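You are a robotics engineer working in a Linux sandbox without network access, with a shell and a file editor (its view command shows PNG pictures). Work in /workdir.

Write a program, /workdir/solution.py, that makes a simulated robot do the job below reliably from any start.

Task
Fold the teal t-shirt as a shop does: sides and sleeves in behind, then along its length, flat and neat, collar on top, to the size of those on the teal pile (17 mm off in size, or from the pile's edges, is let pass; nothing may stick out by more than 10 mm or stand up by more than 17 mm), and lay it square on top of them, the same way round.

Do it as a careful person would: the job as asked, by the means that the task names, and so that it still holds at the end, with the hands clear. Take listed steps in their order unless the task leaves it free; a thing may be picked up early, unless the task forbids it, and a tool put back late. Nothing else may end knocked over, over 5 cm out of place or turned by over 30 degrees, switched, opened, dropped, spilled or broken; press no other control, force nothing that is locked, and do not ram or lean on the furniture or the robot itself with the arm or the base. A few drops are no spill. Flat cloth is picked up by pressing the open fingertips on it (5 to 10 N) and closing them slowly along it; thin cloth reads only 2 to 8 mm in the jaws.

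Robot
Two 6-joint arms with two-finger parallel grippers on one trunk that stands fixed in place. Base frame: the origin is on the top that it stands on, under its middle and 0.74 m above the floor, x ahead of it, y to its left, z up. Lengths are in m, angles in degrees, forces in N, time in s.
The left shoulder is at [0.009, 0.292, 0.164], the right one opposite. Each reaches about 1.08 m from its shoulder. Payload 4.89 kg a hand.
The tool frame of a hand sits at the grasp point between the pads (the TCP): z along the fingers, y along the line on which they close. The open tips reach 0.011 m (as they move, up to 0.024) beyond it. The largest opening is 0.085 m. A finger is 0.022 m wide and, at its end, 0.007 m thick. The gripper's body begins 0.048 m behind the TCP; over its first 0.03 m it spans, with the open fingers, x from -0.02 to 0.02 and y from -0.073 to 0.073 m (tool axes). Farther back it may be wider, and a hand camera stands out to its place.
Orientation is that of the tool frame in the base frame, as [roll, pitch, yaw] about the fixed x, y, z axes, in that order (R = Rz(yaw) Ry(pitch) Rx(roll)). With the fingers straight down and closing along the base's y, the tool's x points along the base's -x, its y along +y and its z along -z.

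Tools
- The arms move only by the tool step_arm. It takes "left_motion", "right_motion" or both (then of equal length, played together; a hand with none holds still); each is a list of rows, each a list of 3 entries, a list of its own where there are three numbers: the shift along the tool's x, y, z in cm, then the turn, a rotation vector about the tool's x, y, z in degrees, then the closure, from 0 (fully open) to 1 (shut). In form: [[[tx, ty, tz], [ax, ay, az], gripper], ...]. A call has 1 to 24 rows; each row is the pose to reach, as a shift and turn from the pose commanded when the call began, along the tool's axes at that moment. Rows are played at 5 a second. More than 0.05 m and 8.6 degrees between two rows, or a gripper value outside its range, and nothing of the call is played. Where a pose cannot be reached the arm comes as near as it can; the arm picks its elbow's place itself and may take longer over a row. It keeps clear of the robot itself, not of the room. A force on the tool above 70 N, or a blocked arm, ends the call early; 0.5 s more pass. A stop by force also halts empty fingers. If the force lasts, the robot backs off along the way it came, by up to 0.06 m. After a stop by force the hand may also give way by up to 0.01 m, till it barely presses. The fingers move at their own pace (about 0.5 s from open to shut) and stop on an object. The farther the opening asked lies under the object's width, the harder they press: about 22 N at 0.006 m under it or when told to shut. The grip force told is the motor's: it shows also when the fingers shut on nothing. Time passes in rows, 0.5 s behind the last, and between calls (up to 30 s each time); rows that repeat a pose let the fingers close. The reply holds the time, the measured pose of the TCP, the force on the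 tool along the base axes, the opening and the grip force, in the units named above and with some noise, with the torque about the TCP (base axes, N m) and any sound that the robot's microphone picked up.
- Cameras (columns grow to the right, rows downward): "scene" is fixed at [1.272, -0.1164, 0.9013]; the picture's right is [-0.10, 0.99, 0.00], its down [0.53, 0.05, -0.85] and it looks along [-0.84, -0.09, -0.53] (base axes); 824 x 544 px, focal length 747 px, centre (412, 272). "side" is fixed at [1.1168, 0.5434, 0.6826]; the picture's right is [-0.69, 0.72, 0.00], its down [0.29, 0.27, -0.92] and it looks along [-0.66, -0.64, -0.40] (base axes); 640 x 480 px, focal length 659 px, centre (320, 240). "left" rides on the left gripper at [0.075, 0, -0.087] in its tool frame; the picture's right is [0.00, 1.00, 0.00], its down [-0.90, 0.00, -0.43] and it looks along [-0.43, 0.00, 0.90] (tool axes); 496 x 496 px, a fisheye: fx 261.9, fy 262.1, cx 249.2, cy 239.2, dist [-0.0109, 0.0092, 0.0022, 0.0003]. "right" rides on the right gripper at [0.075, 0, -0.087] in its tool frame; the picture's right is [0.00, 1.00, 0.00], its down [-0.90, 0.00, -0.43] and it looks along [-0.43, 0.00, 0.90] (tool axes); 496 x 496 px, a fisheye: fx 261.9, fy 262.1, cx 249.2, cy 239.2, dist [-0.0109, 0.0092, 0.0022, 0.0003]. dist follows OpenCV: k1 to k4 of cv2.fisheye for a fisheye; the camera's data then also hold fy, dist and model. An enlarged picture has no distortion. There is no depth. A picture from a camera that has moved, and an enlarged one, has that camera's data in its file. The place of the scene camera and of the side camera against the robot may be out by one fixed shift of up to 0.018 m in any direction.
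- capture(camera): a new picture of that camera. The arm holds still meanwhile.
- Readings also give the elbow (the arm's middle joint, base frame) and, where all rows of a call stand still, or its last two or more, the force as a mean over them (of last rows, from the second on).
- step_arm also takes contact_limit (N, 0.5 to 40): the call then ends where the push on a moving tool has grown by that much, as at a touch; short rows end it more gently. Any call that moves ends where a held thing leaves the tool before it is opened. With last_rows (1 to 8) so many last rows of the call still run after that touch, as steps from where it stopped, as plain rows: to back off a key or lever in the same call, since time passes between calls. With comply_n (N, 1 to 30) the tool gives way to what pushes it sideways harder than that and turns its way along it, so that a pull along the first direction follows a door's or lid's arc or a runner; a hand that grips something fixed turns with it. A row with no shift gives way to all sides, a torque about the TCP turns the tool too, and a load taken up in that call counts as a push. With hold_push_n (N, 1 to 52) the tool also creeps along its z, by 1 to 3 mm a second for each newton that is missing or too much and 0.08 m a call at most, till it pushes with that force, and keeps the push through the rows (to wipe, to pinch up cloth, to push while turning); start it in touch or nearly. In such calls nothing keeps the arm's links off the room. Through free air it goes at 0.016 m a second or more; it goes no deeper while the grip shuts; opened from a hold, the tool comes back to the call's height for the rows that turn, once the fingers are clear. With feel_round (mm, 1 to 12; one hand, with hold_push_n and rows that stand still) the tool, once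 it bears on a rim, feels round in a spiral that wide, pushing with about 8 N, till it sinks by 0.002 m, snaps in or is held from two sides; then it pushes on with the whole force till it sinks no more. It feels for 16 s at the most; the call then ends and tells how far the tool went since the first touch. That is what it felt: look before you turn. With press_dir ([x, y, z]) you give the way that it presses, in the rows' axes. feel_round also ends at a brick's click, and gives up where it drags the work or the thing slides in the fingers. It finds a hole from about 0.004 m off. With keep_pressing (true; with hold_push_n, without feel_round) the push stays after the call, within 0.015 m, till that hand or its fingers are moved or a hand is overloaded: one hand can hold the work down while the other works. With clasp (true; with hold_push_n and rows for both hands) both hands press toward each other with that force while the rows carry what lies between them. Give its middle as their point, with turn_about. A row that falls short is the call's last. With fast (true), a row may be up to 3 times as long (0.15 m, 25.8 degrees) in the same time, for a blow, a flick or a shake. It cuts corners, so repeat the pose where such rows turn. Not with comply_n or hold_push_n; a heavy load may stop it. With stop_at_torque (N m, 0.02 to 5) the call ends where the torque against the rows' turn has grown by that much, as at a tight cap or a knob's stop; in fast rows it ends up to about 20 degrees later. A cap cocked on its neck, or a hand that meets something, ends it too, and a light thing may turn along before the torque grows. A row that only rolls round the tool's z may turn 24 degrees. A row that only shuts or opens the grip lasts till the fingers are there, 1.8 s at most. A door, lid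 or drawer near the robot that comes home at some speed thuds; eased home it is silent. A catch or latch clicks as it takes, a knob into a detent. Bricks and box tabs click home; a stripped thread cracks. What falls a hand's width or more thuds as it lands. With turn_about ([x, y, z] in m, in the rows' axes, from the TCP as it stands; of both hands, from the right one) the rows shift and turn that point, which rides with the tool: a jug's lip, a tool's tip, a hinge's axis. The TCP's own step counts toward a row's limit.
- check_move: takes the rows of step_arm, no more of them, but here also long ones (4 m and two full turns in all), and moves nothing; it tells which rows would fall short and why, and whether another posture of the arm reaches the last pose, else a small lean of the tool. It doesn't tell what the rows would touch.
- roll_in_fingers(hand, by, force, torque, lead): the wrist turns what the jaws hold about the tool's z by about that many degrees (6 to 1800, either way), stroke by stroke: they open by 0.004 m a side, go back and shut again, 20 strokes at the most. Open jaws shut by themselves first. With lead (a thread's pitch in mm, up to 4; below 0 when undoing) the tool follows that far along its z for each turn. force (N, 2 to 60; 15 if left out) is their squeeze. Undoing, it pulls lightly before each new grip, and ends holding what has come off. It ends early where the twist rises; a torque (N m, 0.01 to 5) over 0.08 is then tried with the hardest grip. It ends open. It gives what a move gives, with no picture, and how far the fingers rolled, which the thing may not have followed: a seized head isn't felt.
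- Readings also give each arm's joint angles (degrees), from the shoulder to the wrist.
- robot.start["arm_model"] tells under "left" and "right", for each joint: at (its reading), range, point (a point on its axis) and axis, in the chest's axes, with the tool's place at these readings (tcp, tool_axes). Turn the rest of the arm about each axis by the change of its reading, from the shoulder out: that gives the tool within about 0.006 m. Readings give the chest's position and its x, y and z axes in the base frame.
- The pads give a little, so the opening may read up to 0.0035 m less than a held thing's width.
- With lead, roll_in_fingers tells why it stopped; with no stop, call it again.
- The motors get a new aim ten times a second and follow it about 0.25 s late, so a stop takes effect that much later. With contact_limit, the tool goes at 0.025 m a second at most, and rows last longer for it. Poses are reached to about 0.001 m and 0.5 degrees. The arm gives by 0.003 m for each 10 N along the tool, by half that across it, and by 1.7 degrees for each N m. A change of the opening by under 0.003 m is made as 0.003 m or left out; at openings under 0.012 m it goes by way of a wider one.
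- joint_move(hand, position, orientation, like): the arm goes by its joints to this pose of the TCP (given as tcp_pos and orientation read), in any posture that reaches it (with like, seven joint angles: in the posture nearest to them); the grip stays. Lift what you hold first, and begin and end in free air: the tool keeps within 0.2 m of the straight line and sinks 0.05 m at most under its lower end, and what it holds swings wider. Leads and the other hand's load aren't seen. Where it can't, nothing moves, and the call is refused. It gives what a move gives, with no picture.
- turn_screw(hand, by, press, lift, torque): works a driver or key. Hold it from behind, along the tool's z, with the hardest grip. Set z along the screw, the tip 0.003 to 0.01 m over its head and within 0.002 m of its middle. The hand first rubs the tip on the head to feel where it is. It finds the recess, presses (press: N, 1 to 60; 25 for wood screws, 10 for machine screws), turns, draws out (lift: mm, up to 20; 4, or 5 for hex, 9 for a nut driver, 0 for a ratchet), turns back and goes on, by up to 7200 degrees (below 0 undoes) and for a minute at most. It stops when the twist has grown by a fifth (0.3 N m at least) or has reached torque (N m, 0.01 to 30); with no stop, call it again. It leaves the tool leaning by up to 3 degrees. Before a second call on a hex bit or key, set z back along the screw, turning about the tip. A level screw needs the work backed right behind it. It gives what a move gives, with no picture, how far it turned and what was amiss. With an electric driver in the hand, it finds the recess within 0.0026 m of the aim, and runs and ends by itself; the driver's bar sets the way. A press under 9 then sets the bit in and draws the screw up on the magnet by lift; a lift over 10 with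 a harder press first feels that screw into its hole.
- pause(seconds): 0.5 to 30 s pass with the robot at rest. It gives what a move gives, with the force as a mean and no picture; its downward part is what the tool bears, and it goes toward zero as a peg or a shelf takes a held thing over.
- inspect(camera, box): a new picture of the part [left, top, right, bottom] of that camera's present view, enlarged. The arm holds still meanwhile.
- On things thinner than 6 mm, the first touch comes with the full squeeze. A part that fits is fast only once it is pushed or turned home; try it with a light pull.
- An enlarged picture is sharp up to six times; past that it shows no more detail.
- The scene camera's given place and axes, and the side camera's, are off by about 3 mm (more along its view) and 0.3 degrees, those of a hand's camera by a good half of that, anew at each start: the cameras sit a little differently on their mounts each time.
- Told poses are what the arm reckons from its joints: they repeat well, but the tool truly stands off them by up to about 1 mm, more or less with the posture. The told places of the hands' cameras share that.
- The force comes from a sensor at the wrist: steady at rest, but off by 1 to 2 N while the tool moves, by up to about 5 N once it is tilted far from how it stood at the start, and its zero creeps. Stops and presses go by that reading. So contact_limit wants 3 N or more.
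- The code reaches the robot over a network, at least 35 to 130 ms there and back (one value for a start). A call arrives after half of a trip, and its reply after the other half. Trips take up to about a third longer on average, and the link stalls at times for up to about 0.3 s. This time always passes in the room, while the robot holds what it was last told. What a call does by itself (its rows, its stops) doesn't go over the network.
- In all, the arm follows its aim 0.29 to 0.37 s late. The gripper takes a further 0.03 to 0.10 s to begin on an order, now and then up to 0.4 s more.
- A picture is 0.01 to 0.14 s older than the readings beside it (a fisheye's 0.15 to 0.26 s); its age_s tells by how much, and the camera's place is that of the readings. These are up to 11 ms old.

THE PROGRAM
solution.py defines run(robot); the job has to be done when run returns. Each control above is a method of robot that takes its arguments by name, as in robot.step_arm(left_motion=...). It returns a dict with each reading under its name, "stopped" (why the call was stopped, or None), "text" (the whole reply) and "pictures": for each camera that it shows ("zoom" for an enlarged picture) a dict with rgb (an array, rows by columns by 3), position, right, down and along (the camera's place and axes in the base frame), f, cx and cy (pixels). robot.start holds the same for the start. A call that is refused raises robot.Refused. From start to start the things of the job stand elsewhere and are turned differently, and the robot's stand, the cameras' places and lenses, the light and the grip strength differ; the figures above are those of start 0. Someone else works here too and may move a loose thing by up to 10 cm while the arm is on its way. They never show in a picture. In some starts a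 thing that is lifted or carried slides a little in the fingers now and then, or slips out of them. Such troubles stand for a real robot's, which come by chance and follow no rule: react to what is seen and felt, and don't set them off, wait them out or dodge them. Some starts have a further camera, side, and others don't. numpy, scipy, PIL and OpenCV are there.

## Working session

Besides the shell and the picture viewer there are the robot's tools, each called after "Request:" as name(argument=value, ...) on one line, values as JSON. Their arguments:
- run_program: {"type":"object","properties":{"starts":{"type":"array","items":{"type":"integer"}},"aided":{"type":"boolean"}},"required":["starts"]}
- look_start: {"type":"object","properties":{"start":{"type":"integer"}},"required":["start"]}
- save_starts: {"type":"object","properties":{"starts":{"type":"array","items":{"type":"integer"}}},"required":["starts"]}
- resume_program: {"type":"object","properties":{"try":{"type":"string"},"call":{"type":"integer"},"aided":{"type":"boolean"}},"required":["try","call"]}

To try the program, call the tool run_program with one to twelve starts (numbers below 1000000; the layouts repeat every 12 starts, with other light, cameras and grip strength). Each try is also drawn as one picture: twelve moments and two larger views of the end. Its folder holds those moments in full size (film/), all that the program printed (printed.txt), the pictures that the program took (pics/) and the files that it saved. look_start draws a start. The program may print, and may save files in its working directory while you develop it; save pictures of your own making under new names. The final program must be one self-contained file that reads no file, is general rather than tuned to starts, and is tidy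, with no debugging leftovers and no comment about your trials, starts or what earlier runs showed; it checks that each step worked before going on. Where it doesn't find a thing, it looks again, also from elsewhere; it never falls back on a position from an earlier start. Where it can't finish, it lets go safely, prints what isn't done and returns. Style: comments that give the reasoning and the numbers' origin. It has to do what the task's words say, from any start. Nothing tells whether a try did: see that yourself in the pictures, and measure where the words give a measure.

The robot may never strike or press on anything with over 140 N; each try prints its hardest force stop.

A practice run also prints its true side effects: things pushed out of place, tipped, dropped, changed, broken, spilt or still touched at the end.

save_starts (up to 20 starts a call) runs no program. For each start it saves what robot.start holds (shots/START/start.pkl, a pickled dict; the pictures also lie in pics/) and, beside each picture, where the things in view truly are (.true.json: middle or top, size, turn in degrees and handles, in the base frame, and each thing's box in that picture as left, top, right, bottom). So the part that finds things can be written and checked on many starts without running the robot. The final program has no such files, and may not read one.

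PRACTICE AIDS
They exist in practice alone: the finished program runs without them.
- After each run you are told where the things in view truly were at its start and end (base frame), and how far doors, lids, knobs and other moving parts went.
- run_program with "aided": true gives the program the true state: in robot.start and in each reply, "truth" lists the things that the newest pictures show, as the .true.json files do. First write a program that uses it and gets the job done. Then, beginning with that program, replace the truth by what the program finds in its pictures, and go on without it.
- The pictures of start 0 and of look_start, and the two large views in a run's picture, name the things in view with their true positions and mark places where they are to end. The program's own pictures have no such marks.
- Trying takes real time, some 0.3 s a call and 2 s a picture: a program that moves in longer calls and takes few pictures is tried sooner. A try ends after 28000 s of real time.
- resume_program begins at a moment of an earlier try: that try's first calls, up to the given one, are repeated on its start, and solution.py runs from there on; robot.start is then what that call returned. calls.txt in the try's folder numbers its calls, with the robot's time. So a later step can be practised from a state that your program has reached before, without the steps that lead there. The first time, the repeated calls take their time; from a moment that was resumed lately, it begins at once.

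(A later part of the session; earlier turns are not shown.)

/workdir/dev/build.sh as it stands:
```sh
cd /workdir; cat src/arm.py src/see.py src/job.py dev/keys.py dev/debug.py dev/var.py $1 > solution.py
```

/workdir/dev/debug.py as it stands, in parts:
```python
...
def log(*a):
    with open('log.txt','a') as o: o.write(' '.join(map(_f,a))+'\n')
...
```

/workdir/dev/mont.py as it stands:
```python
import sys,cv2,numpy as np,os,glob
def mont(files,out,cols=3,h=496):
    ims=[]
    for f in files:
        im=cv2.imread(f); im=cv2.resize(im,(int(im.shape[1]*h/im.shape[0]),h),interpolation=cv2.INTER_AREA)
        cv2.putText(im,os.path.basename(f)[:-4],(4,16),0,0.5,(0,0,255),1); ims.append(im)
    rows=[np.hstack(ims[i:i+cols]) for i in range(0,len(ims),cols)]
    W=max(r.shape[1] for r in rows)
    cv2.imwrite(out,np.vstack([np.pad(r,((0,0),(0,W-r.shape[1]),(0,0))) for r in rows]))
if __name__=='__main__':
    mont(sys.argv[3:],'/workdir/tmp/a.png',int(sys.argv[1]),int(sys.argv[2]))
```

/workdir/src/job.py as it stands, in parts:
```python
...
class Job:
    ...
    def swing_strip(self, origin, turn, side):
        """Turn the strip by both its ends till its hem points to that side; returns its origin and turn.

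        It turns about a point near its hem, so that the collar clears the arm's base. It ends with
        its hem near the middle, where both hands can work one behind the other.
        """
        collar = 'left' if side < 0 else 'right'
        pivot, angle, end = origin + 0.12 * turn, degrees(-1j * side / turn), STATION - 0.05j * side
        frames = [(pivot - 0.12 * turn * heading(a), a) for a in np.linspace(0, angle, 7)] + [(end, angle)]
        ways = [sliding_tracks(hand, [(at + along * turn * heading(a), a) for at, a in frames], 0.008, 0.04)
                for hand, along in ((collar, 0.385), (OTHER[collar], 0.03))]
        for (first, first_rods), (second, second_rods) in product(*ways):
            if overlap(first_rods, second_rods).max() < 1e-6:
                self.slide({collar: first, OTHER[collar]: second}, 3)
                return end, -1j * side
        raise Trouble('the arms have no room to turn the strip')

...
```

```bash
cd /workdir && sed -i 's/(OTHER\[collar\], 0.03))/(OTHER[collar], 0.04))/' src/job.py && sh dev/build.sh && python3 dev/dry.py 9 6 | cut -c1-100
```

```text
== 9 sim 249 cpu 3.8
slid ((0.140 -0.160 0.014 -0.008 -34.0 0.005 0.040) (0.485 -0.160 0.008 -65.0 0.000 0.000 0.040)) 0.
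slid ((0.214 0.226 0.052 -58.9 -12.4 20.5 0.085)) 0.360+0.114j 77.8
slid ((0.360 0.114 0.066 18.8 -22.7 -7.751 0.085)) 0.214+0.226j -77.7
== 6 sim 231 cpu 4.2
slid ((0.140 0.130 0.012 -0.009 -24.0 0.004 0.040) (0.485 0.130 0.008 65.0 0.000 0.000 0.040)) 0.360
slid ((0.277 -0.248 0.050 -11.9 -11.7 2.475 0.085)) 0.361-0.114j 63.8
slid ((0.361 -0.114 0.064 51.8 -7.418 -9.433 0.085)) 0.277-0.248j -63.6
```

Request:
run_program(starts=[12,13,14,15,16,17,18,19,20,21,22,23], aided=true)

```text
start 12: the program ran to its end; ended at 402 s after 214 calls; force stops 0; side effects: none; picture: runs/034_start12/film.png
truly, at the start (base frame, m): teal t-shirt middle [0.191, -0.082, 0.032], its own corners (two of the hem, then the upper outer ends) [[0.268, -0.042, 0.002], [0.2, -0.083, 0.002], [0.115, -0.002, 0.001], [0.268, -0.136, 0.001]], the middle of its top edge [0.097, -0.083, 0.002], 21% lying open; folded teal t-shirt middle [0.38, -0.281, 0.031], turned 90.0 degrees; folded teal t-shirt middle [0.37, -0.284, 0.01], turned 87.0 degrees
truly, at the end (base frame, m): teal t-shirt middle [0.396, -0.306, 0.054], its own corners (two of the hem, then the upper outer ends) [[0.309, -0.337, 0.054], [0.316, -0.296, 0.051], [0.362, -0.327, 0.047], [0.387, -0.272, 0.054]], the middle of its top edge [0.281, -0.327, 0.043], 28% lying open; folded teal t-shirt middle [0.382, -0.306, 0.031], turned 92.0 degrees; folded teal t-shirt middle [0.371, -0.299, 0.01], turned 91.0 degrees

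start 13: the program ran to its end; ended at 450 s after 260 calls; force stops 0; side effects: none; picture: runs/034_start13/film.png
truly, at the start (base frame, m): teal t-shirt middle [0.229, -0.058, 0.032], its own corners (two of the hem, then the upper outer ends) [[0.301, -0.009, 0.002], [0.238, -0.058, 0.002], [0.144, 0.012, 0.001], [0.312, -0.102, 0.001]], the middle of its top edge [0.136, -0.07, 0.002], 20% lying open; folded teal t-shirt middle [0.381, -0.301, 0.031], turned 95.0 degrees; folded teal t-shirt middle [0.369, -0.308, 0.01], turned 92.0 degrees
truly, at the end (base frame, m): teal t-shirt middle [0.399, -0.306, 0.054], its own corners (two of the hem, then the upper outer ends) [[0.328, -0.351, 0.051], [0.321, -0.297, 0.053], [0.417, -0.332, 0.047], [0.369, -0.252, 0.06]], the middle of its top edge [0.27, -0.323, 0.044], 28% lying open; folded teal t-shirt middle [0.382, -0.308, 0.031], turned 93.0 degrees; folded teal t-shirt middle [0.37, -0.31, 0.01], turned 92.0 degrees

start 14: the program ran to its end; ended at 441 s after 235 calls; force stops 0; side effects: shirt pile was pushed out of place; picture: runs/034_start14/film.png
truly, at the start (base frame, m): teal t-shirt middle [0.245, -0.008, 0.032], its own corners (two of the hem, then the upper outer ends) [[0.332, -0.01, 0.002], [0.253, -0.013, 0.002], [0.217, 0.098, 0.001], [0.287, -0.092, 0.001]], the middle of its top edge [0.163, 0.037, 0.002], 21% lying open; folded teal t-shirt middle [0.304, -0.369, 0.031], turned 90.0 degrees; folded teal t-shirt middle [0.294, -0.372, 0.01], turned 88.0 degrees
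truly, at the end (base frame, m): teal t-shirt middle [0.366, -0.12, 0.054], its own corners (two of the hem, then the upper outer ends) [[0.39, -0.188, 0.049], [0.338, -0.19, 0.052], [0.327, -0.164, 0.05], [0.341, -0.124, 0.065]], the middle of its top edge [0.376, -0.246, 0.043], 30% lying open; folded teal t-shirt middle [0.363, -0.122, 0.031], turned 180.0 degrees; folded teal t-shirt middle [0.366, -0.132, 0.01], turned 177.0 degrees
The shirt is not folded and laid on the pile: the shirt does not lie square on the pile.

start 15: the program ran to its end; ended at 321 s after 181 calls; force stops 0; side effects: none; picture: runs/034_start15/film.png
truly, at the start (base frame, m): teal t-shirt middle [0.238, -0.172, 0.032], its own corners (two of the hem, then the upper outer ends) [[0.325, -0.182, 0.002], [0.245, -0.178, 0.002], [0.221, -0.063, 0.001], [0.272, -0.259, 0.001]], the middle of its top edge [0.16, -0.119, 0.002], 21% lying open; folded teal t-shirt middle [0.363, -0.465, 0.031], turned 88.0 degrees; folded teal t-shirt middle [0.353, -0.466, 0.01], turned 85.0 degrees
truly, at the end (base frame, m): teal t-shirt middle [0.378, -0.47, 0.053], its own corners (two of the hem, then the upper outer ends) [[0.292, -0.489, 0.052], [0.304, -0.441, 0.053], [0.393, -0.497, 0.05], [0.339, -0.418, 0.055]], the middle of its top edge [0.252, -0.461, 0.043], 29% lying open; folded teal t-shirt middle [0.364, -0.466, 0.031], turned 86.0 degrees; folded teal t-shirt middle [0.354, -0.465, 0.01], turned 83.0 degrees

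start 16: the program ran to its end; ended at 401 s after 213 calls; force stops 0; side effects: none; picture: runs/034_start16/film.png
truly, at the start (base frame, m): teal t-shirt middle [0.284, 0.384, 0.032], its own corners (two of the hem, then the upper outer ends) [[0.202, 0.357, 0.002], [0.276, 0.386, 0.002], [0.346, 0.292, 0.001], [0.218, 0.449, 0.001]], the middle of its top edge [0.377, 0.368, 0.002], 20% lying open; folded teal t-shirt middle [0.252, 0.621, 0.031], turned -94.0 degrees; folded teal t-shirt middle [0.262, 0.62, 0.01], turned -96.0 degrees
truly, at the end (base frame, m): teal t-shirt middle [0.244, 0.626, 0.053], its own corners (two of the hem, then the upper outer ends) [[0.32, 0.638, 0.052], [0.314, 0.591, 0.051], [0.272, 0.614, 0.046], [0.278, 0.63, 0.047]], the middle of its top edge [0.368, 0.606, 0.043], 31% lying open; folded teal t-shirt middle [0.255, 0.624, 0.031], turned -98.0 degrees; folded teal t-shirt middle [0.265, 0.62, 0.01], turned -100.0 degrees

start 17: the program ran to its end; ended at 429 s after 237 calls; force stops 0; side effects: none; picture: runs/034_start17/film.png
truly, at the start (base frame, m): teal t-shirt middle [0.15, -0.22, 0.032], its own corners (two of the hem, then the upper outer ends) [[0.235, -0.235, 0.002], [0.156, -0.226, 0.002], [0.139, -0.11, 0.001], [0.178, -0.309, 0.001]], the middle of its top edge [0.075, -0.163, 0.002], 21% lying open; folded teal t-shirt middle [0.315, -0.534, 0.031], turned 83.0 degrees; folded teal t-shirt middle [0.305, -0.53, 0.01], turned 80.0 degrees
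truly, at the end (base frame, m): teal t-shirt middle [0.328, -0.543, 0.053], its own corners (two of the hem, then the upper outer ends) [[0.245, -0.542, 0.048], [0.246, -0.497, 0.051], [0.347, -0.559, 0.049], [0.32, -0.511, 0.053]], the middle of its top edge [0.207, -0.531, 0.043], 29% lying open; folded teal t-shirt middle [0.315, -0.535, 0.031], turned 81.0 degrees; folded teal t-shirt middle [0.305, -0.532, 0.01], turned 79.0 degrees

start 18: the program ran to its end; ended at 362 s after 204 calls; force stops 0; side effects: none; picture: runs/034_start18/film.png
truly, at the start (base frame, m): teal t-shirt middle [0.19, -0.072, 0.032], its own corners (two of the hem, then the upper outer ends) [[0.272, -0.044, 0.002], [0.198, -0.075, 0.001], [0.126, 0.018, 0.001], [0.257, -0.136, 0.001]], the middle of its top edge [0.097, -0.059, 0.002], 20% lying open; folded teal t-shirt middle [0.277, -0.248, 0.031], turned 119.0 degrees
truly, at the end (base frame, m): teal t-shirt middle [0.289, -0.244, 0.054], its own corners (two of the hem, then the upper outer ends) [[0.231, -0.309, 0.049], [0.213, -0.274, 0.056], [0.321, -0.289, 0.056], [0.248, -0.224, 0.055]], the middle of its top edge [0.182, -0.288, 0.053], 26% lying open; folded teal t-shirt middle [0.28, -0.247, 0.031], turned 118.0 degrees; folded teal t-shirt middle [0.274, -0.251, 0.01], turned 116.0 degrees

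start 19: the program ran to its end; ended at 389 s after 209 calls; force stops 0; side effects: none; picture: runs/034_start19/film.png
truly, at the start (base frame, m): teal t-shirt middle [0.311, 0.309, 0.032], its own corners (two of the hem, then the upper outer ends) [[0.224, 0.303, 0.002], [0.303, 0.314, 0.002], [0.349, 0.206, 0.001], [0.261, 0.389, 0.001]], the middle of its top edge [0.397, 0.273, 0.002], 20% lying open; folded teal t-shirt middle [0.264, 0.654, 0.031], turned -84.0 degrees; folded teal t-shirt middle [0.276, 0.663, 0.01], turned -87.0 degrees
truly, at the end (base frame, m): teal t-shirt middle [0.29, 0.003, 0.004], its own corners (two of the hem, then the upper outer ends) [[0.513, 0.157, 0.012], [0.512, -0.158, 0.005], [0.195, -0.235, 0.008], [0.194, 0.237, 0.004]], the middle of its top edge [0.096, 0.001, 0.002], 94% lying open
The shirt is not folded and laid on the pile: the shirt did not come to lie flat.

start 20: the program ran to its end; ended at 317 s after 190 calls; force stops 0; side effects: none; picture: runs/034_start20/film.png
truly, at the start (base frame, m): teal t-shirt middle [0.225, -0.084, 0.032], its own corners (two of the hem, then the upper outer ends) [[0.309, -0.065, 0.002], [0.233, -0.087, 0.002], [0.172, 0.013, 0.001], [0.285, -0.155, 0.001]], the middle of its top edge [0.134, -0.059, 0.002], 21% lying open; folded teal t-shirt middle [0.377, -0.329, 0.031], turned 82.0 degrees; folded teal t-shirt middle [0.367, -0.325, 0.01], turned 80.0 degrees
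truly, at the end (base frame, m): teal t-shirt middle [0.391, -0.337, 0.054], its own corners (two of the hem, then the upper outer ends) [[0.309, -0.339, 0.051], [0.318, -0.305, 0.057], [0.364, -0.325, 0.047], [0.381, -0.317, 0.055]], the middle of its top edge [0.265, -0.311, 0.043], 29% lying open; folded teal t-shirt middle [0.376, -0.331, 0.031], turned 79.0 degrees; folded teal t-shirt middle [0.366, -0.328, 0.01], turned 77.0 degrees

start 21: the program ran to its end; ended at 481 s after 244 calls; force stops 0; side effects: none; picture: runs/034_start21/film.png
truly, at the start (base frame, m): teal t-shirt middle [0.232, 0.043, 0.032], its own corners (two of the hem, then the upper outer ends) [[0.149, 0.018, 0.002], [0.223, 0.047, 0.002], [0.292, -0.049, 0.001], [0.166, 0.109, 0.001]], the middle of its top edge [0.324, 0.027, 0.002], 21% lying open; folded teal t-shirt middle [0.214, 0.226, 0.031], turned -74.0 degrees; folded teal t-shirt middle [0.223, 0.238, 0.01], turned -77.0 degrees
truly, at the end (base frame, m): teal t-shirt middle [0.208, 0.217, 0.053], its own corners (two of the hem, then the upper outer ends) [[0.278, 0.276, 0.051], [0.289, 0.23, 0.049], [0.235, 0.226, 0.046], [0.242, 0.166, 0.055]], the middle of its top edge [0.319, 0.252, 0.043], 28% lying open; folded teal t-shirt middle [0.217, 0.222, 0.031], turned -74.0 degrees; folded teal t-shirt middle [0.226, 0.234, 0.01], turned -76.0 degrees

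start 22: the program ran to its end; ended at 328 s after 178 calls; force stops 0; side effects: shirt pile was pushed out of place; picture: runs/034_start22/film.png
truly, at the start (base frame, m): teal t-shirt middle [0.296, -0.044, 0.032], its own corners (two of the hem, then the upper outer ends) [[0.382, -0.032, 0.002], [0.304, -0.047, 0.002], [0.251, 0.057, 0.001], [0.35, -0.12, 0.001]], the middle of its top edge [0.207, -0.012, 0.002], 21% lying open; folded teal t-shirt middle [0.284, -0.27, 0.031], turned 107.0 degrees; folded teal t-shirt middle [0.275, -0.282, 0.01], turned 104.0 degrees
truly, at the end (base frame, m): teal t-shirt middle [0.337, -0.021, 0.027], its own corners (two of the hem, then the upper outer ends) [[0.372, -0.229, 0.056], [0.333, -0.231, 0.061], [0.391, 0.062, 0.026], [0.31, 0.039, 0.011]], the middle of its top edge [0.313, 0.166, 0.002], 48% lying open; folded teal t-shirt middle [0.361, -0.122, 0.031], turned -175.0 degrees
The shirt is not folded and laid on the pile: the hem half does not lie right on the pile.

start 23: the program ran to its end; ended at 536 s after 295 calls; force stops 0; side effects: none; picture: runs/034_start23/film.png
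truly, at the start (base frame, m): teal t-shirt middle [0.242, -0.009, 0.032], its own corners (two of the hem, then the upper outer ends) [[0.327, -0.03, 0.002], [0.248, -0.016, 0.002], [0.238, 0.101, 0.001], [0.265, -0.1, 0.001]], the middle of its top edge [0.171, 0.052, 0.002], 20% lying open; folded teal t-shirt middle [0.379, -0.338, 0.031], turned 80.0 degrees; folded teal t-shirt middle [0.37, -0.336, 0.01], turned 77.0 degrees
truly, at the end (base frame, m): teal t-shirt middle [0.387, -0.341, 0.054], its own corners (two of the hem, then the upper outer ends) [[0.317, -0.344, 0.051], [0.314, -0.313, 0.052], [0.37, -0.386, 0.05], [0.353, -0.297, 0.055]], the middle of its top edge [0.266, -0.306, 0.038], 27% lying open; folded teal t-shirt middle [0.383, -0.337, 0.031], turned 76.0 degrees; folded teal t-shirt middle [0.374, -0.336, 0.01], turned 73.0 degrees
The shirt is not folded and laid on the pile: stopped in row 2 (right hand): the held thing left the tool; the commanded pose is now the measured one.
```

```bash
cd /workdir; cp -r src old/src_034; cat > dev/sum.py <<'EOF'
import sys,glob,re
tag=sys.argv[1]
for d in sorted(glob.glob(f'runs/{tag}_start*'),key=lambda d:int(d.split('start')[1].split('_')[0])):
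    L=open(d+'/log.txt').read().split('\n'); print('==',d.split('start')[1]); out=[]; prev=None; top=''; ctx=''
    for i,l in enumerate(L):
        w=l.split()
        if not w: continue
        m=re.search(r'top \(?([\d.]+)',l)
        if m: top=m.group(1)[2:]
        if w[0]=='lie': out.append('lie%s[%s]'%(w[1][1:4],' '.join(x[1:4] for x in re.findall(r'\d\.\d{3}',l.split('((')[1])[:6])) if w[3]=='True' else 'heap')
        elif w[0]=='length': out.append('L'+w[1])
        elif l.startswith('EDGES side'): out.append('top'+top)
        elif w[0]=='strip': out.append('W'+w[4]+'\n  ')
        elif w[0]=='beyond': out.append(' '.join(w[:2]+w[3:])); ctx='b'
        elif w[0]=='pinched' and ctx=='b': out.append('/'.join(re.findall(r'\] ([\d.]+)\)',L[i-1])))
        elif w[0]=='reach': out.append(l); ctx='r'; k=0
        elif w[0]=='step' and ctx=='r':
            k+=1
            if k==4: out.append('flip'+top); ctx=''
        elif w[0]=='HEIGHT': out.append(l+'\n  '); ctx='h'
        elif l.startswith('EDGES placed') and ctx=='h': out.append(' '.join(w[4:])+'\n  '); ctx=''
        elif w[0]=='packet': out.append(l+' top'+top+'\n  ')
        elif w[0] in('TROUBLE','END','Traceback','STRAIN'): out.append(l[:70]+';')
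    print('  ',*out)
EOF
python3 dev/sum.py 034
```

```text
== 12
   heap lie.89[.86 .83 .99 .99 .91 .00] lie.86[.93 .86 .99 .98 .98 .99] L0.435 top032 top031 W0.181
   beyond 0.234 -0.233+0.011j -3.413 0.0000/0.0040 0.0024 reach 0.185 (0.008 -0.008) flip084 HEIGHT 0.070 (0.073)
   sides -94/84 -91/87 -89/90 -88/94 -86/97 ends 8/218 6/216 3/214 0/213 -2/209
   packet 0.010+0.008j 2.625 over (-0.002 0.003) larger (-0.005 -0.003) top073
   packet 0.010+0.008j 2.625 over (0.002 0.009) larger (-0.001 0.005) top074
   END None 401.3;
== 13
   heap TROUBLE no sleeve came to lie flat; heap lie.93[.93 .85 .99 .99 .98 .93] L0.432 top030 top034 W0.182
   beyond 0.242 -0.238-0.007j -2.029 0.0015/0.0033 0.0029 reach 0.198 (0.004 -0.004) flip094 HEIGHT 0.074 (0.077)
   sides -90/89 -88/92 -92/93 -84/93 -81/91 ends 1/197 0/229 -4/221 -6/222 -6/212
   packet 0.015+0.011j 3.907 over (0.007 -0.001) larger (0.009 -0.002) top077
   packet 0.015+0.011j 3.907 over (0.007 -0.000) larger (0.012 -0.004) top077
   END None 449.5;
== 14
   heap lie.76[.53 .77 .99 .99 .00 .00] lie.83[.87 .81 .99 .99 .00 .95] lie.82[.86 .86 .99 .99 .95 .95] L0.432 top031 top034 W0.186
   beyond 0.233 -0.235+0.002j -1.393 0.0045/0.0053 reach 0.192 (0.001 -0.001) flip082 HEIGHT 0.072 (0.074)
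   sides -87/98 -87/96 -85/97 -83/96 -85/91 ends 14/213 13/235 12/231 13/240 13/233
   packet 0.034+0.004j -0.277 over (0.019 0.004) larger (0.006 -0.002) top074
   TROUBLE the shirt does not lie square on the pile; END the shirt does not lie square on the pile 440.0;
== 15
   heap lie.89[.94 .92 .99 .99 .99 .90] L0.425 top030 top028 W0.180
   beyond 0.237 -0.236+0.015j 0.226 0.0040/0.0032 reach 0.194 (0.004 -0.004) flip089 HEIGHT 0.069 (0.074)
   sides -85/95 -87/95 -89/94 -90/95 -85/97 ends 1/201 2/229 -1/220 0/225 0/210
   packet 0.017+0.008j 0.538 over (0.002 0.004) larger (0.002 0.004) top074
   packet 0.017+0.008j 0.538 over (0.001 0.003) larger (-0.000 0.002) top073
   packet 0.017+0.008j 0.538 over (0.002 0.003) larger (0.000 0.002) top074
   END None 320.9;
== 16
   heap lie.83[.87 .87 .99 .00 .98 .98] L0.435 top031 top030 W0.184
   beyond 0.235 -0.235+0.014j -3.008 0.0027/0.0036 reach 0.199 (0.004 -0.004) flip091 HEIGHT 0.071 (0.076)
   sides -88/97 -93/99 -97/101 -100/102 -94/101 ends 4/219 1/234 0/221 1/230 2/215
   packet 0.019+0.001j -2.556 over (0.008 0.008) larger (0.006 0.016) top076
   packet 0.019+0.001j -2.556 over (0.009 0.008) larger (0.007 0.014) top077
   packet 0.019+0.001j -2.556 over (0.008 0.007) larger (0.005 0.014) top075
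   END None 400.1;
== 17
   heap lie.89[.94 .87 .99 .96 .00 .96] lie.95[.92 .84 .99 .99 .92 .97] L0.422 top029 top025 W0.186
   beyond 0.226 -0.225+0.015j -3.352 0.0039/0.0027 reach 0.183 (0.001 -0.001) flip085 HEIGHT 0.072 (0.073)
   sides -82/105 -87/101 -94/99 -92/96 -86/91 ends -3/198 -3/211 -1/213 2/227 6/220
   packet 0.009+0.011j -5.912 over (0.006 0.010) larger (0.008 0.012) top073
   packet 0.009+0.011j -5.912 over (0.005 0.010) larger (0.007 0.012) top072
   packet 0.009+0.011j -5.912 over (0.006 0.011) larger (0.008 0.013) top072
   END None 428.1;
== 18
   heap lie.77[.94 .58 .99 .99 .98 .94] lie.88[.86 .85 .99 .98 .98 .98] L0.432 top029 top038 W0.174
   beyond 0.234 -0.236+0.006j 3.768 0.0000/0.0047 0.0031 reach 0.189 (0.005 -0.005) flip085 HEIGHT 0.069 (0.073)
   sides -78/84 -83/86 -87/85 -84/85 -82/84 ends 11/196 6/232 5/216 8/219 9/211
   packet 0.016-0.011j -2.289 over (0.007 -0.006) larger (-0.000 -0.014) top073
   packet 0.016-0.011j -2.289 over (0.005 -0.007) larger (-0.001 -0.015) top073
   END None 361.1;
== 19
   heap lie.87[.86 .90 .99 .99 .96 .00] lie.91[.84 .98 .99 .98 .94 .00] lie.90[.84 .90 .99 .99 .00 .96] TROUBLE the shirt did not come to lie flat; END the shirt did not come to lie flat 389.1;
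== 20
   heap lie.94[.90 .86 .97 .99 .92 .98] L0.424 top030 top029 W0.180
   beyond 0.233 -0.236+0.012j -0.048 0.0053/0.0045 reach 0.191 (0.000 -0.000) flip086 HEIGHT 0.074 (0.074)
   sides -89/92 -90/93 -88/95 -85/93 -84/91 ends 0/202 0/229 -2/221 0/227 0/210
   packet 0.007+0.006j 1.539 over (0.001 0.003) larger (0.002 -0.002) top074
   packet 0.007+0.006j 1.539 over (0.001 0.003) larger (0.000 -0.002) top075
   packet 0.007+0.006j 1.539 over (0.002 0.003) larger (0.002 -0.003) top074
   packet 0.007+0.006j 1.539 over (0.002 0.003) larger (0.002 -0.003) top075
   END None 316.5;
== 21
   heap lie.93[.94 .68 .99 .99 .93 .98] lie.93[.87 .89 .99 .97 .00 .83] lie.85[.85 .85 .98 .99 .98 .97] L0.432 top038 top038 W0.177
   beyond 0.236 -0.238-0.008j -2.174 0.0042/0.0046 reach 0.194 (0.005 -0.005) flip077 HEIGHT 0.066 (0.070)
   sides -91/80 -89/85 -88/87 -87/88 -84/89 ends 4/220 2/232 0/214 -2/228 0/204
   packet 0.015-0.003j 1.779 over (0.005 -0.002) larger (0.005 -0.008) top070
   packet 0.015-0.003j 1.779 over (0.006 -0.001) larger (0.008 -0.006) top071
   END None 480.7;
== 22
   heap lie.91[.90 .69 .99 .00 .96 .85] lie.94[.72 .86 .99 .99 .98 .99] L0.426 top028 top026 W0.188
   beyond 0.181 -0.182-0.019j 3.671 TROUBLE the hem half does not lie right on the pile; END the hem half does not lie right on the pile 328.0;
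== 23
   heap TROUBLE no sleeve came to lie flat; heap TROUBLE no sleeve came to lie flat; heap TROUBLE no sleeve came to lie flat; heap lie.86[.81 .82 .99 .99 .95 .97] L0.427 top026 top029 W0.172
   beyond 0.236 -0.238+0.006j 1.998 0.0040/0.0040 reach 0.196 (-0.001 0.001) flip086 HEIGHT 0.070 (0.076)
   sides -80/88 -80/87 -80/83 -81/84 -81/83 ends 13/199 8/240 8/227 11/239 11/224
   packet 0.022-0.002j -1.090 over (0.011 -0.005) larger (0.004 -0.017) top076
   TROUBLE stopped in row 2 (right hand): the held thing left the tool; t; END stopped in row 2 (right hand): the held thing left the tool; the c;
```

```bash
cd /workdir && for s in 12 13 14 15 16 17 18 20 21 23; do h=$(ls runs/034_start$s/h*.jpg | head -1); n=$(basename $h .jpg | tr -d h); echo $h runs/034_start$s/v$(printf %02d $((10#$n+1))).jpg runs/034_start$s/s$(printf %02d $((10#$n))).jpg ; done > tmp/l.txt; python3 dev/mont.py 6 270 $(cat tmp/l.txt)
```

```text
(no output)
```

View /workdir/tmp/a.png

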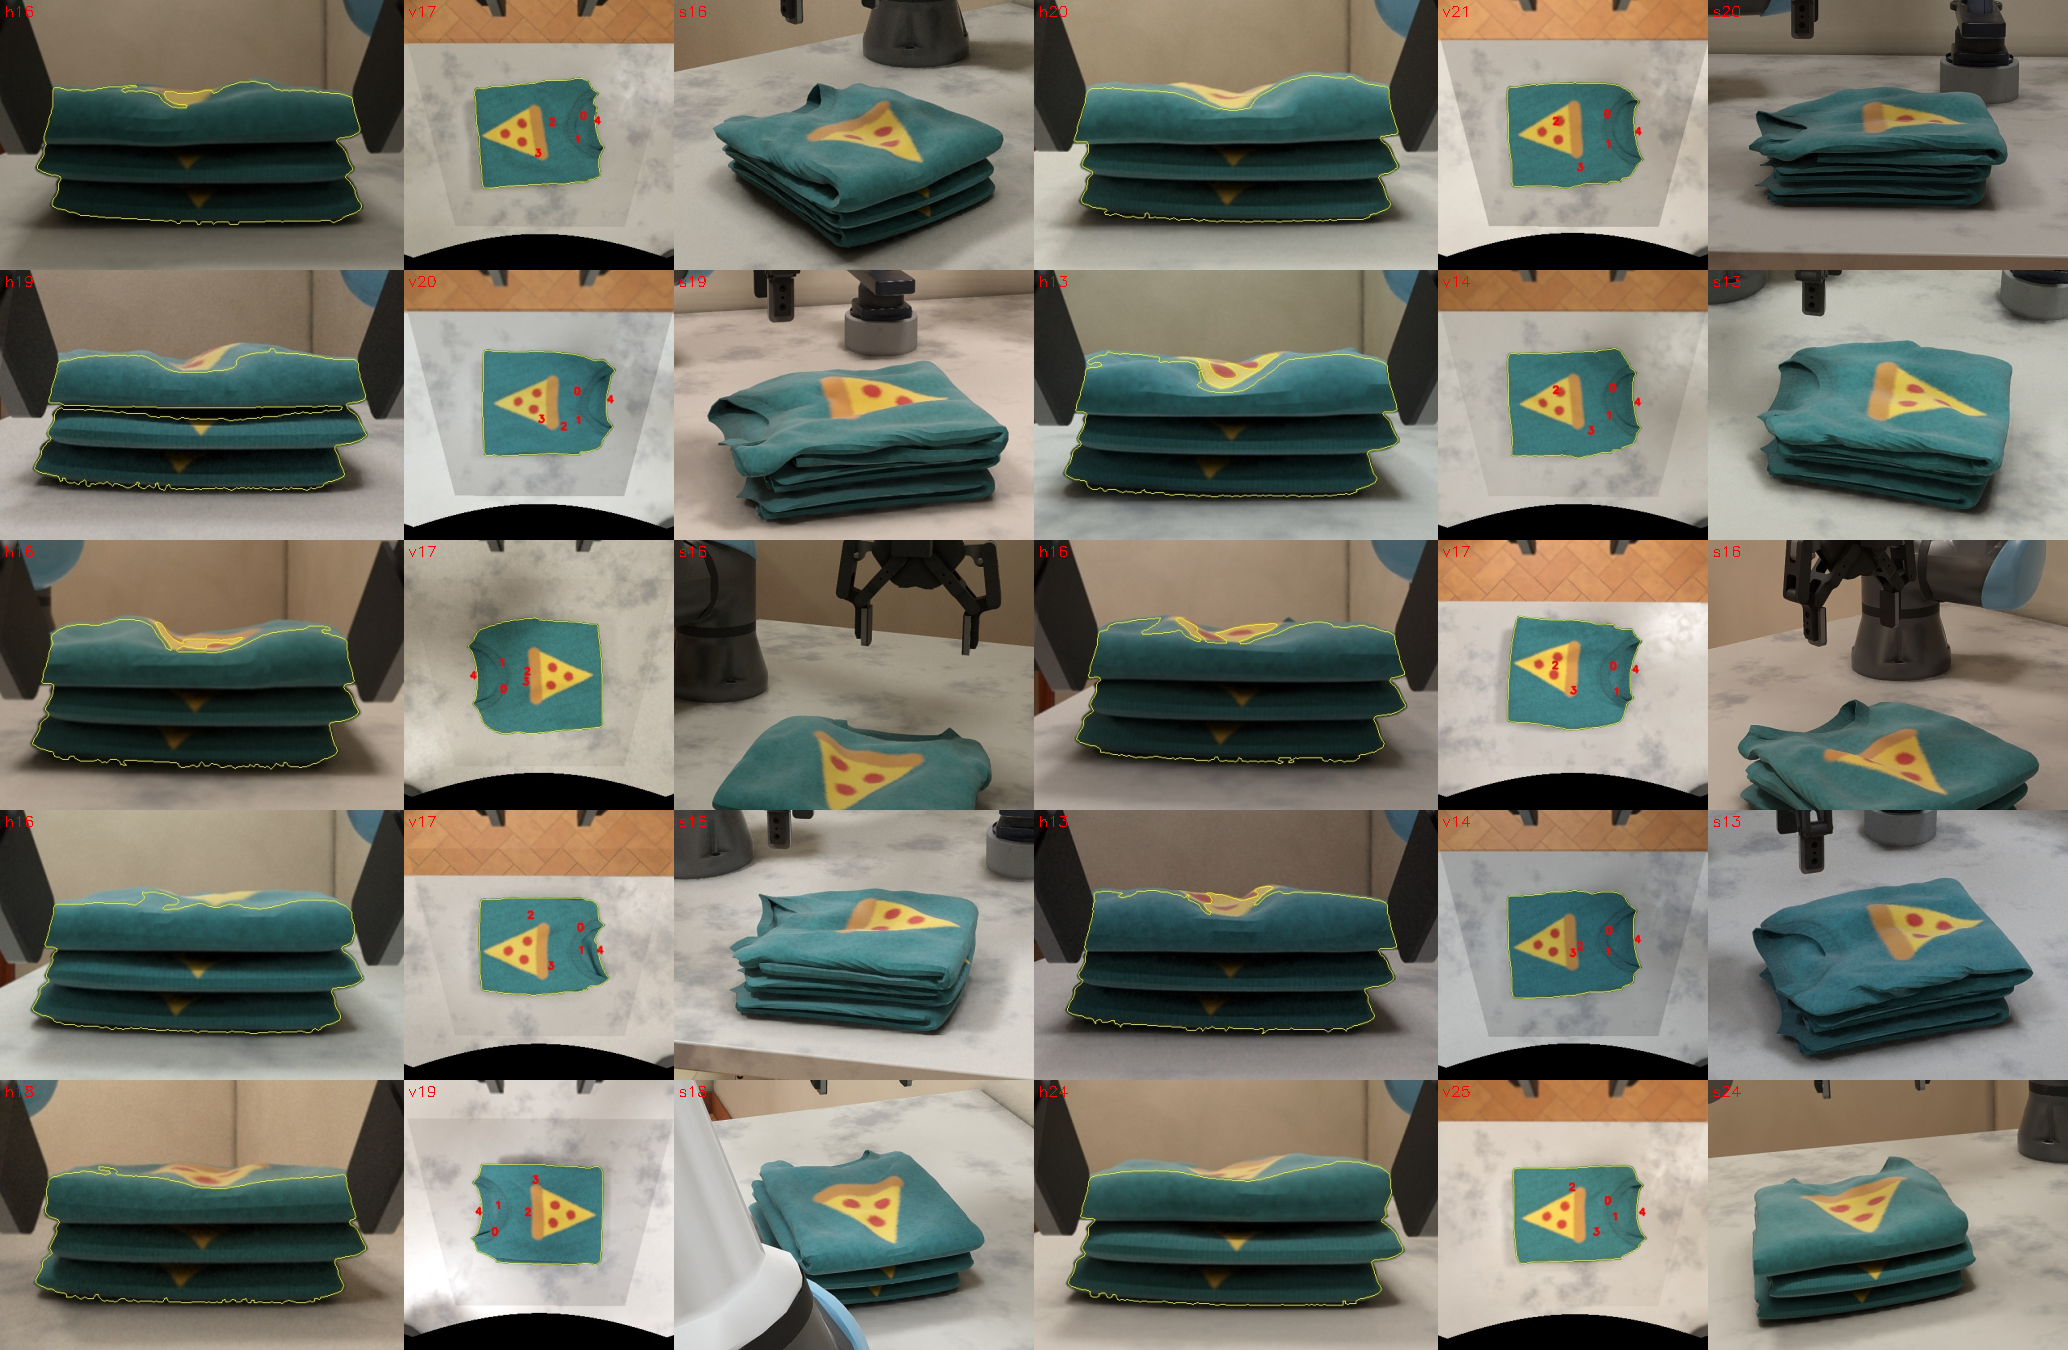

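```bash
cd /workdir && grep -B14 '^beyond' runs/034_start22/log.txt | cut -c1-200 | head -12; tail -9 runs/034_start23/log.txt | cut -c1-260; grep -E '^(diagonal|taut|TROUBLE|lie)' runs/034_start{13,23,19}/log.txt | cut -c1-150; grep -B3 -A2 -h 'top (0.1' runs/034_start*/log.txt | grep -B2 -A2 '0.134)' | head; python3 dev/mont.py 7 270 runs/034_start23/v0[1-9].jpg runs/034_start23/v1[0-4].jpg runs/034_start19/v*.jpg
```

```text
  step 24 t 307.4 real 1359  err 0.001 (l (0.432 0.053 0.068) [-0.1, 0.0, 0.8] 0.0312) (r (0.290 0.047 0.068) [-0.1, 0.0, -1.0] 0.0312) top (0.026)
  step 1 t 308.3 real 1361  err 0.001 (l (0.432 0.052 0.042) [0.0, -0.2, 0.8] 0.0312) (r (0.291 0.046 0.042) [0.2, -0.8, -0.2] 0.0312) top (0.026)
  step 1 t 309.1 real 1366  err 0.001 (l (0.432 0.052 0.028) [-0.1, -0.1, 1.7] 0.0312) (r (0.291 0.046 0.028) [0.3, -0.2, 0.6] 0.0312) top (0.026)
  step 1 t 310.0 real 1370  err 0.002 (l (0.432 0.052 0.027) [-0.9, -0.3, 6.2] 0.0312) (r (0.291 0.046 0.027) [-0.2, -1.0, 4.7] 0.0312) top (0.026)
  step 5 t 311.6 real 1382  err 0.003 (l (0.432 0.067 0.028) [0.9, -2.3, 8.5] 0.0033) (r (0.291 0.061 0.028) [1.0, -2.8, 6.4] 0.0033) top (0.026)
pinched ((left 0.003 7.700) (right 0.003 6.600))
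  step 11 t 314.5 real 1402  err 0.001 (l (0.428 -0.046 0.241) [0.0, 0.3, 0.0] 0.0033) (r (0.286 -0.054 0.241) [0.1, -0.1, -1.3] 0.0033) top (0.237)
  step 11 t 317.4 real 1420  err 0.001 (l (0.435 -0.175 0.074) [0.3, 0.6, 0.7] 0.0033) (r (0.293 -0.181 0.075) [0.6, -0.3, 0.0] 0.0033) top (0.070)
  step 4 t 319.6 real 1440  err 0.001 (l (0.437 -0.202 0.135) [0.0, 0.2, 0.0] 0.0213) (r (0.295 -0.209 0.134) [0.1, 0.1, -1.2] 0.0213) top (0.125)
  step 24 t 325.9 real 1463  err 0.001 (l (0.431 0.046 0.379) [-0.1, -0.1, -0.2] 0.0405) (r (0.411 -0.481 0.313) [-0.5, -0.3, -0.8] 0.0405) top (0.068)
  step 3 t 328.0 real 1465  err 0.001 (l (0.429 0.085 0.405) [0.0, 0.0, 0.3] 0.0405) (r (0.419 -0.501 0.324) [-0.1, -0.4, -0.6] 0.0405) top (0.068)
TRUTH view 14 t 328.0 ((0.372 -0.229 0.056) (0.333 -0.231 0.061) (0.391 0.062 0.026) (0.310 0.039 0.011)) (0.313 0.166 0.002) top 0.068 open 0.480 rect (0.399 0.161)
  step 1 t 528.4 real 2381  err 0.002 (r (0.363 -0.122 0.063) [-0.4, -0.1, 3.5] 0.0851) top (0.075)
  step 1 t 529.3 real 2389  err 0.003 (r (0.363 -0.122 0.062) [-1.1, -0.8, 5.7] 0.0857) top (0.076)
  step 1 t 530.2 real 2395  err 0.003 (r (0.363 -0.122 0.061) [-0.5, -0.2, 8.9] 0.0857) top (0.076)
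  step 20 t 534.9 real 2439  err 0.003 (r (0.380 -0.339 0.061) [-0.6, 2.5, 9.4] 0.0864) top (0.078)
  step 2 t 536.0 real 2444 stopped in row 2 (right hand): the held thing left the tool; the commanded pose is now the measured one err 0.001 (r (0.379 -0.340 0.138) [-0.8, -0.1, -0.4] 0.0851) top (0.075)
TEXT ()
TROUBLE stopped in row 2 (right hand): the held thing left the tool; the commanded pose is now the measured one
TRUTH shot 27 top 0.075
END stopped in row 2 (right hand): the held thing left the tool; the commanded pose is now the measured one 536.0
runs/034_start13/log.txt:lie 0.152 139.8 False False ((0.000 0.000) (0.000 0.000) (0.639 0.387)) 0.216
runs/034_start13/log.txt:taut 0.385 2.500
runs/034_start13/log.txt:taut 0.500 2.900
runs/034_start13/log.txt:diagonal None (0.512 0.000 0.573 0.000) True
runs/034_start13/log.txt:TROUBLE no sleeve came to lie flat
runs/034_start13/log.txt:lie 0.338 -120.8 False True ((0.000 0.000) (0.600 0.954) (0.000 0.370)) 0.548
runs/034_start13/log.txt:taut 0.439 3.100
runs/034_start13/log.txt:taut 0.488 2.200
runs/034_start13/log.txt:diagonal None (0.690 0.711 0.998 0.998) False
runs/034_start13/log.txt:taut 0.540 4.300
runs/034_start13/log.txt:diagonal left (0.949 0.497 0.744 0.493) True
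runs/034_start13/log.txt:taut 0.479 2.100
runs/034_start13/log.txt:diagonal left (0.847 0.493 0.765 0.507) False
runs/034_start13/log.txt:taut 0.500 3.500
runs/034_start13/log.txt:lie 0.934 -0.357 True False ((0.934 0.852) (0.998 0.997) (0.981 0.937)) 1.051
runs/034_start23/log.txt:lie 0.103 -43.5 False False ((0.000 0.000) (0.000 0.000) (0.000 0.000)) 0.209
runs/034_start23/log.txt:taut 0.453 2.700
runs/034_start23/log.txt:diagonal None (0.000 0.000 0.000 0.000) False
runs/034_start23/log.txt:TROUBLE no sleeve came to lie flat
runs/034_start23/log.txt:lie 0.314 -38.2 False False ((0.503 0.000) (0.000 0.550) (0.514 0.000)) 0.586
runs/034_start23/log.txt:taut 0.487 2.800
runs/034_start23/log.txt:diagonal None (0.000 0.000 0.000 0.000) True
runs/034_start23/log.txt:TROUBLE no sleeve came to lie flat
runs/034_start23/log.txt:lie 0.264 -51.2 False True ((0.000 0.000) (0.000 0.597) (0.412 0.000)) 0.459
runs/034_start23/log.txt:taut 0.489 3.800
runs/034_start23/log.txt:diagonal None (0.000 0.691 0.000 0.000) True
runs/034_start23/log.txt:taut 0.521 2.800
runs/034_start23/log.txt:diagonal right (0.806 0.482 0.784 0.490) False
runs/034_start23/log.txt:TROUBLE no sleeve came to lie flat
runs/034_start23/log.txt:lie 0.646 -41.2 False False ((0.856 0.854) (0.000 0.649) (0.933 0.928)) 0.810
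runs/034_start23/log.txt:taut 0.481 3.100
runs/034_start23/log.txt:diagonal None (0.615 0.661 0.974 0.964) False
runs/034_start23/log.txt:taut 0.500 2.100
runs/034_start23/log.txt:diagonal left (0.850 0.476 0.739 0.485) False
runs/034_start23/log.txt:taut 0.493 3.800
runs/034_start23/log.txt:lie 0.864 -0.902 True False ((0.819 0.826) (0.999 0.998) (0.952 0.977)) 1.042
runs/034_start23/log.txt:TROUBLE stopped in row 2 (right hand): the held thing left the tool; the commanded pose is now the measured one
runs/034_start19/log.txt:lie 0.108 -89.1 False False ((0.000 0.000) (0.000 0.000) (0.632 0.520)) 0.214
runs/034_start19/log.txt:taut 0.501 2.100
runs/034_start19/log.txt:diagonal None (0.678 0.699 0.996 0.996) False
runs/034_start19/log.txt:taut 0.520 2.700
runs/034_start19/log.txt:diagonal right (0.486 0.820 0.495 0.758) True
runs/034_start19/log.txt:taut 0.506 2.600
runs/034_start19/log.txt:diagonal right (0.497 0.857 0.503 0.761) False
runs/034_start19/log.txt:taut 0.500 2.500
runs/034_start19/log.txt:lie 0.877 -0.693 True False ((0.865 0.909) (0.999 0.999) (0.968 0.000)) 1.059
runs/034_start19/log.txt:taut 0.520 2.800
runs/034_start19/log.txt:diagonal left (0.825 0.475 0.766 0.488) False
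runs/034_start19/log.txt:taut 0.480 2.100
runs/034_start19/log.txt:lie 0.919 -5.502 True False ((0.843 0.983) (0.996 0.982) (0.942 0.000)) 0.973
runs/034_start19/log.txt:taut 0.540 2.300
runs/034_start19/log.txt:diagonal right (0.487 0.840 0.495 0.774) False
runs/034_start19/log.txt:taut 0.500 2.400
runs/034_start19/log.txt:lie 0.904 0.992 True False ((0.846 0.904) (0.994 0.997) (0.000 0.964)) 1.047
runs/034_start19/log.txt:taut 0.520 2.600
runs/034_start19/log.txt:diagonal left (0.813 0.486 0.767 0.494) False
runs/034_start19/log.txt:taut 0.500 3.500
runs/034_start19/log.txt:TROUBLE the shirt did not come to lie flat
  step 11 t 314.5 real 1402  err 0.001 (l (0.428 -0.046 0.241) [0.0, 0.3, 0.0] 0.0033) (r (0.286 -0.054 0.241) [0.1, -0.1, -1.3] 0.0033) top (0.237)
  step 11 t 317.4 real 1420  err 0.001 (l (0.435 -0.175 0.074) [0.3, 0.6, 0.7] 0.0033) (r (0.293 -0.181 0.075) [0.6, -0.3, 0.0] 0.0033) top (0.070)
  step 4 t 319.6 real 1440  err 0.001 (l (0.437 -0.202 0.135) [0.0, 0.2, 0.0] 0.0213) (r (0.295 -0.209 0.134) [0.1, 0.1, -1.2] 0.0213) top (0.125)
  step 24 t 325.9 real 1463  err 0.001 (l (0.431 0.046 0.379) [-0.1, -0.1, -0.2] 0.0405) (r (0.411 -0.481 0.313) [-0.5, -0.3, -0.8] 0.0405) top (0.068)
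  step 3 t 328.0 real 1465  err 0.001 (l (0.429 0.085 0.405) [0.0, 0.0, 0.3] 0.0405) (r (0.419 -0.501 0.324) [-0.1, -0.4, -0.6] 0.0405) top (0.068)
```

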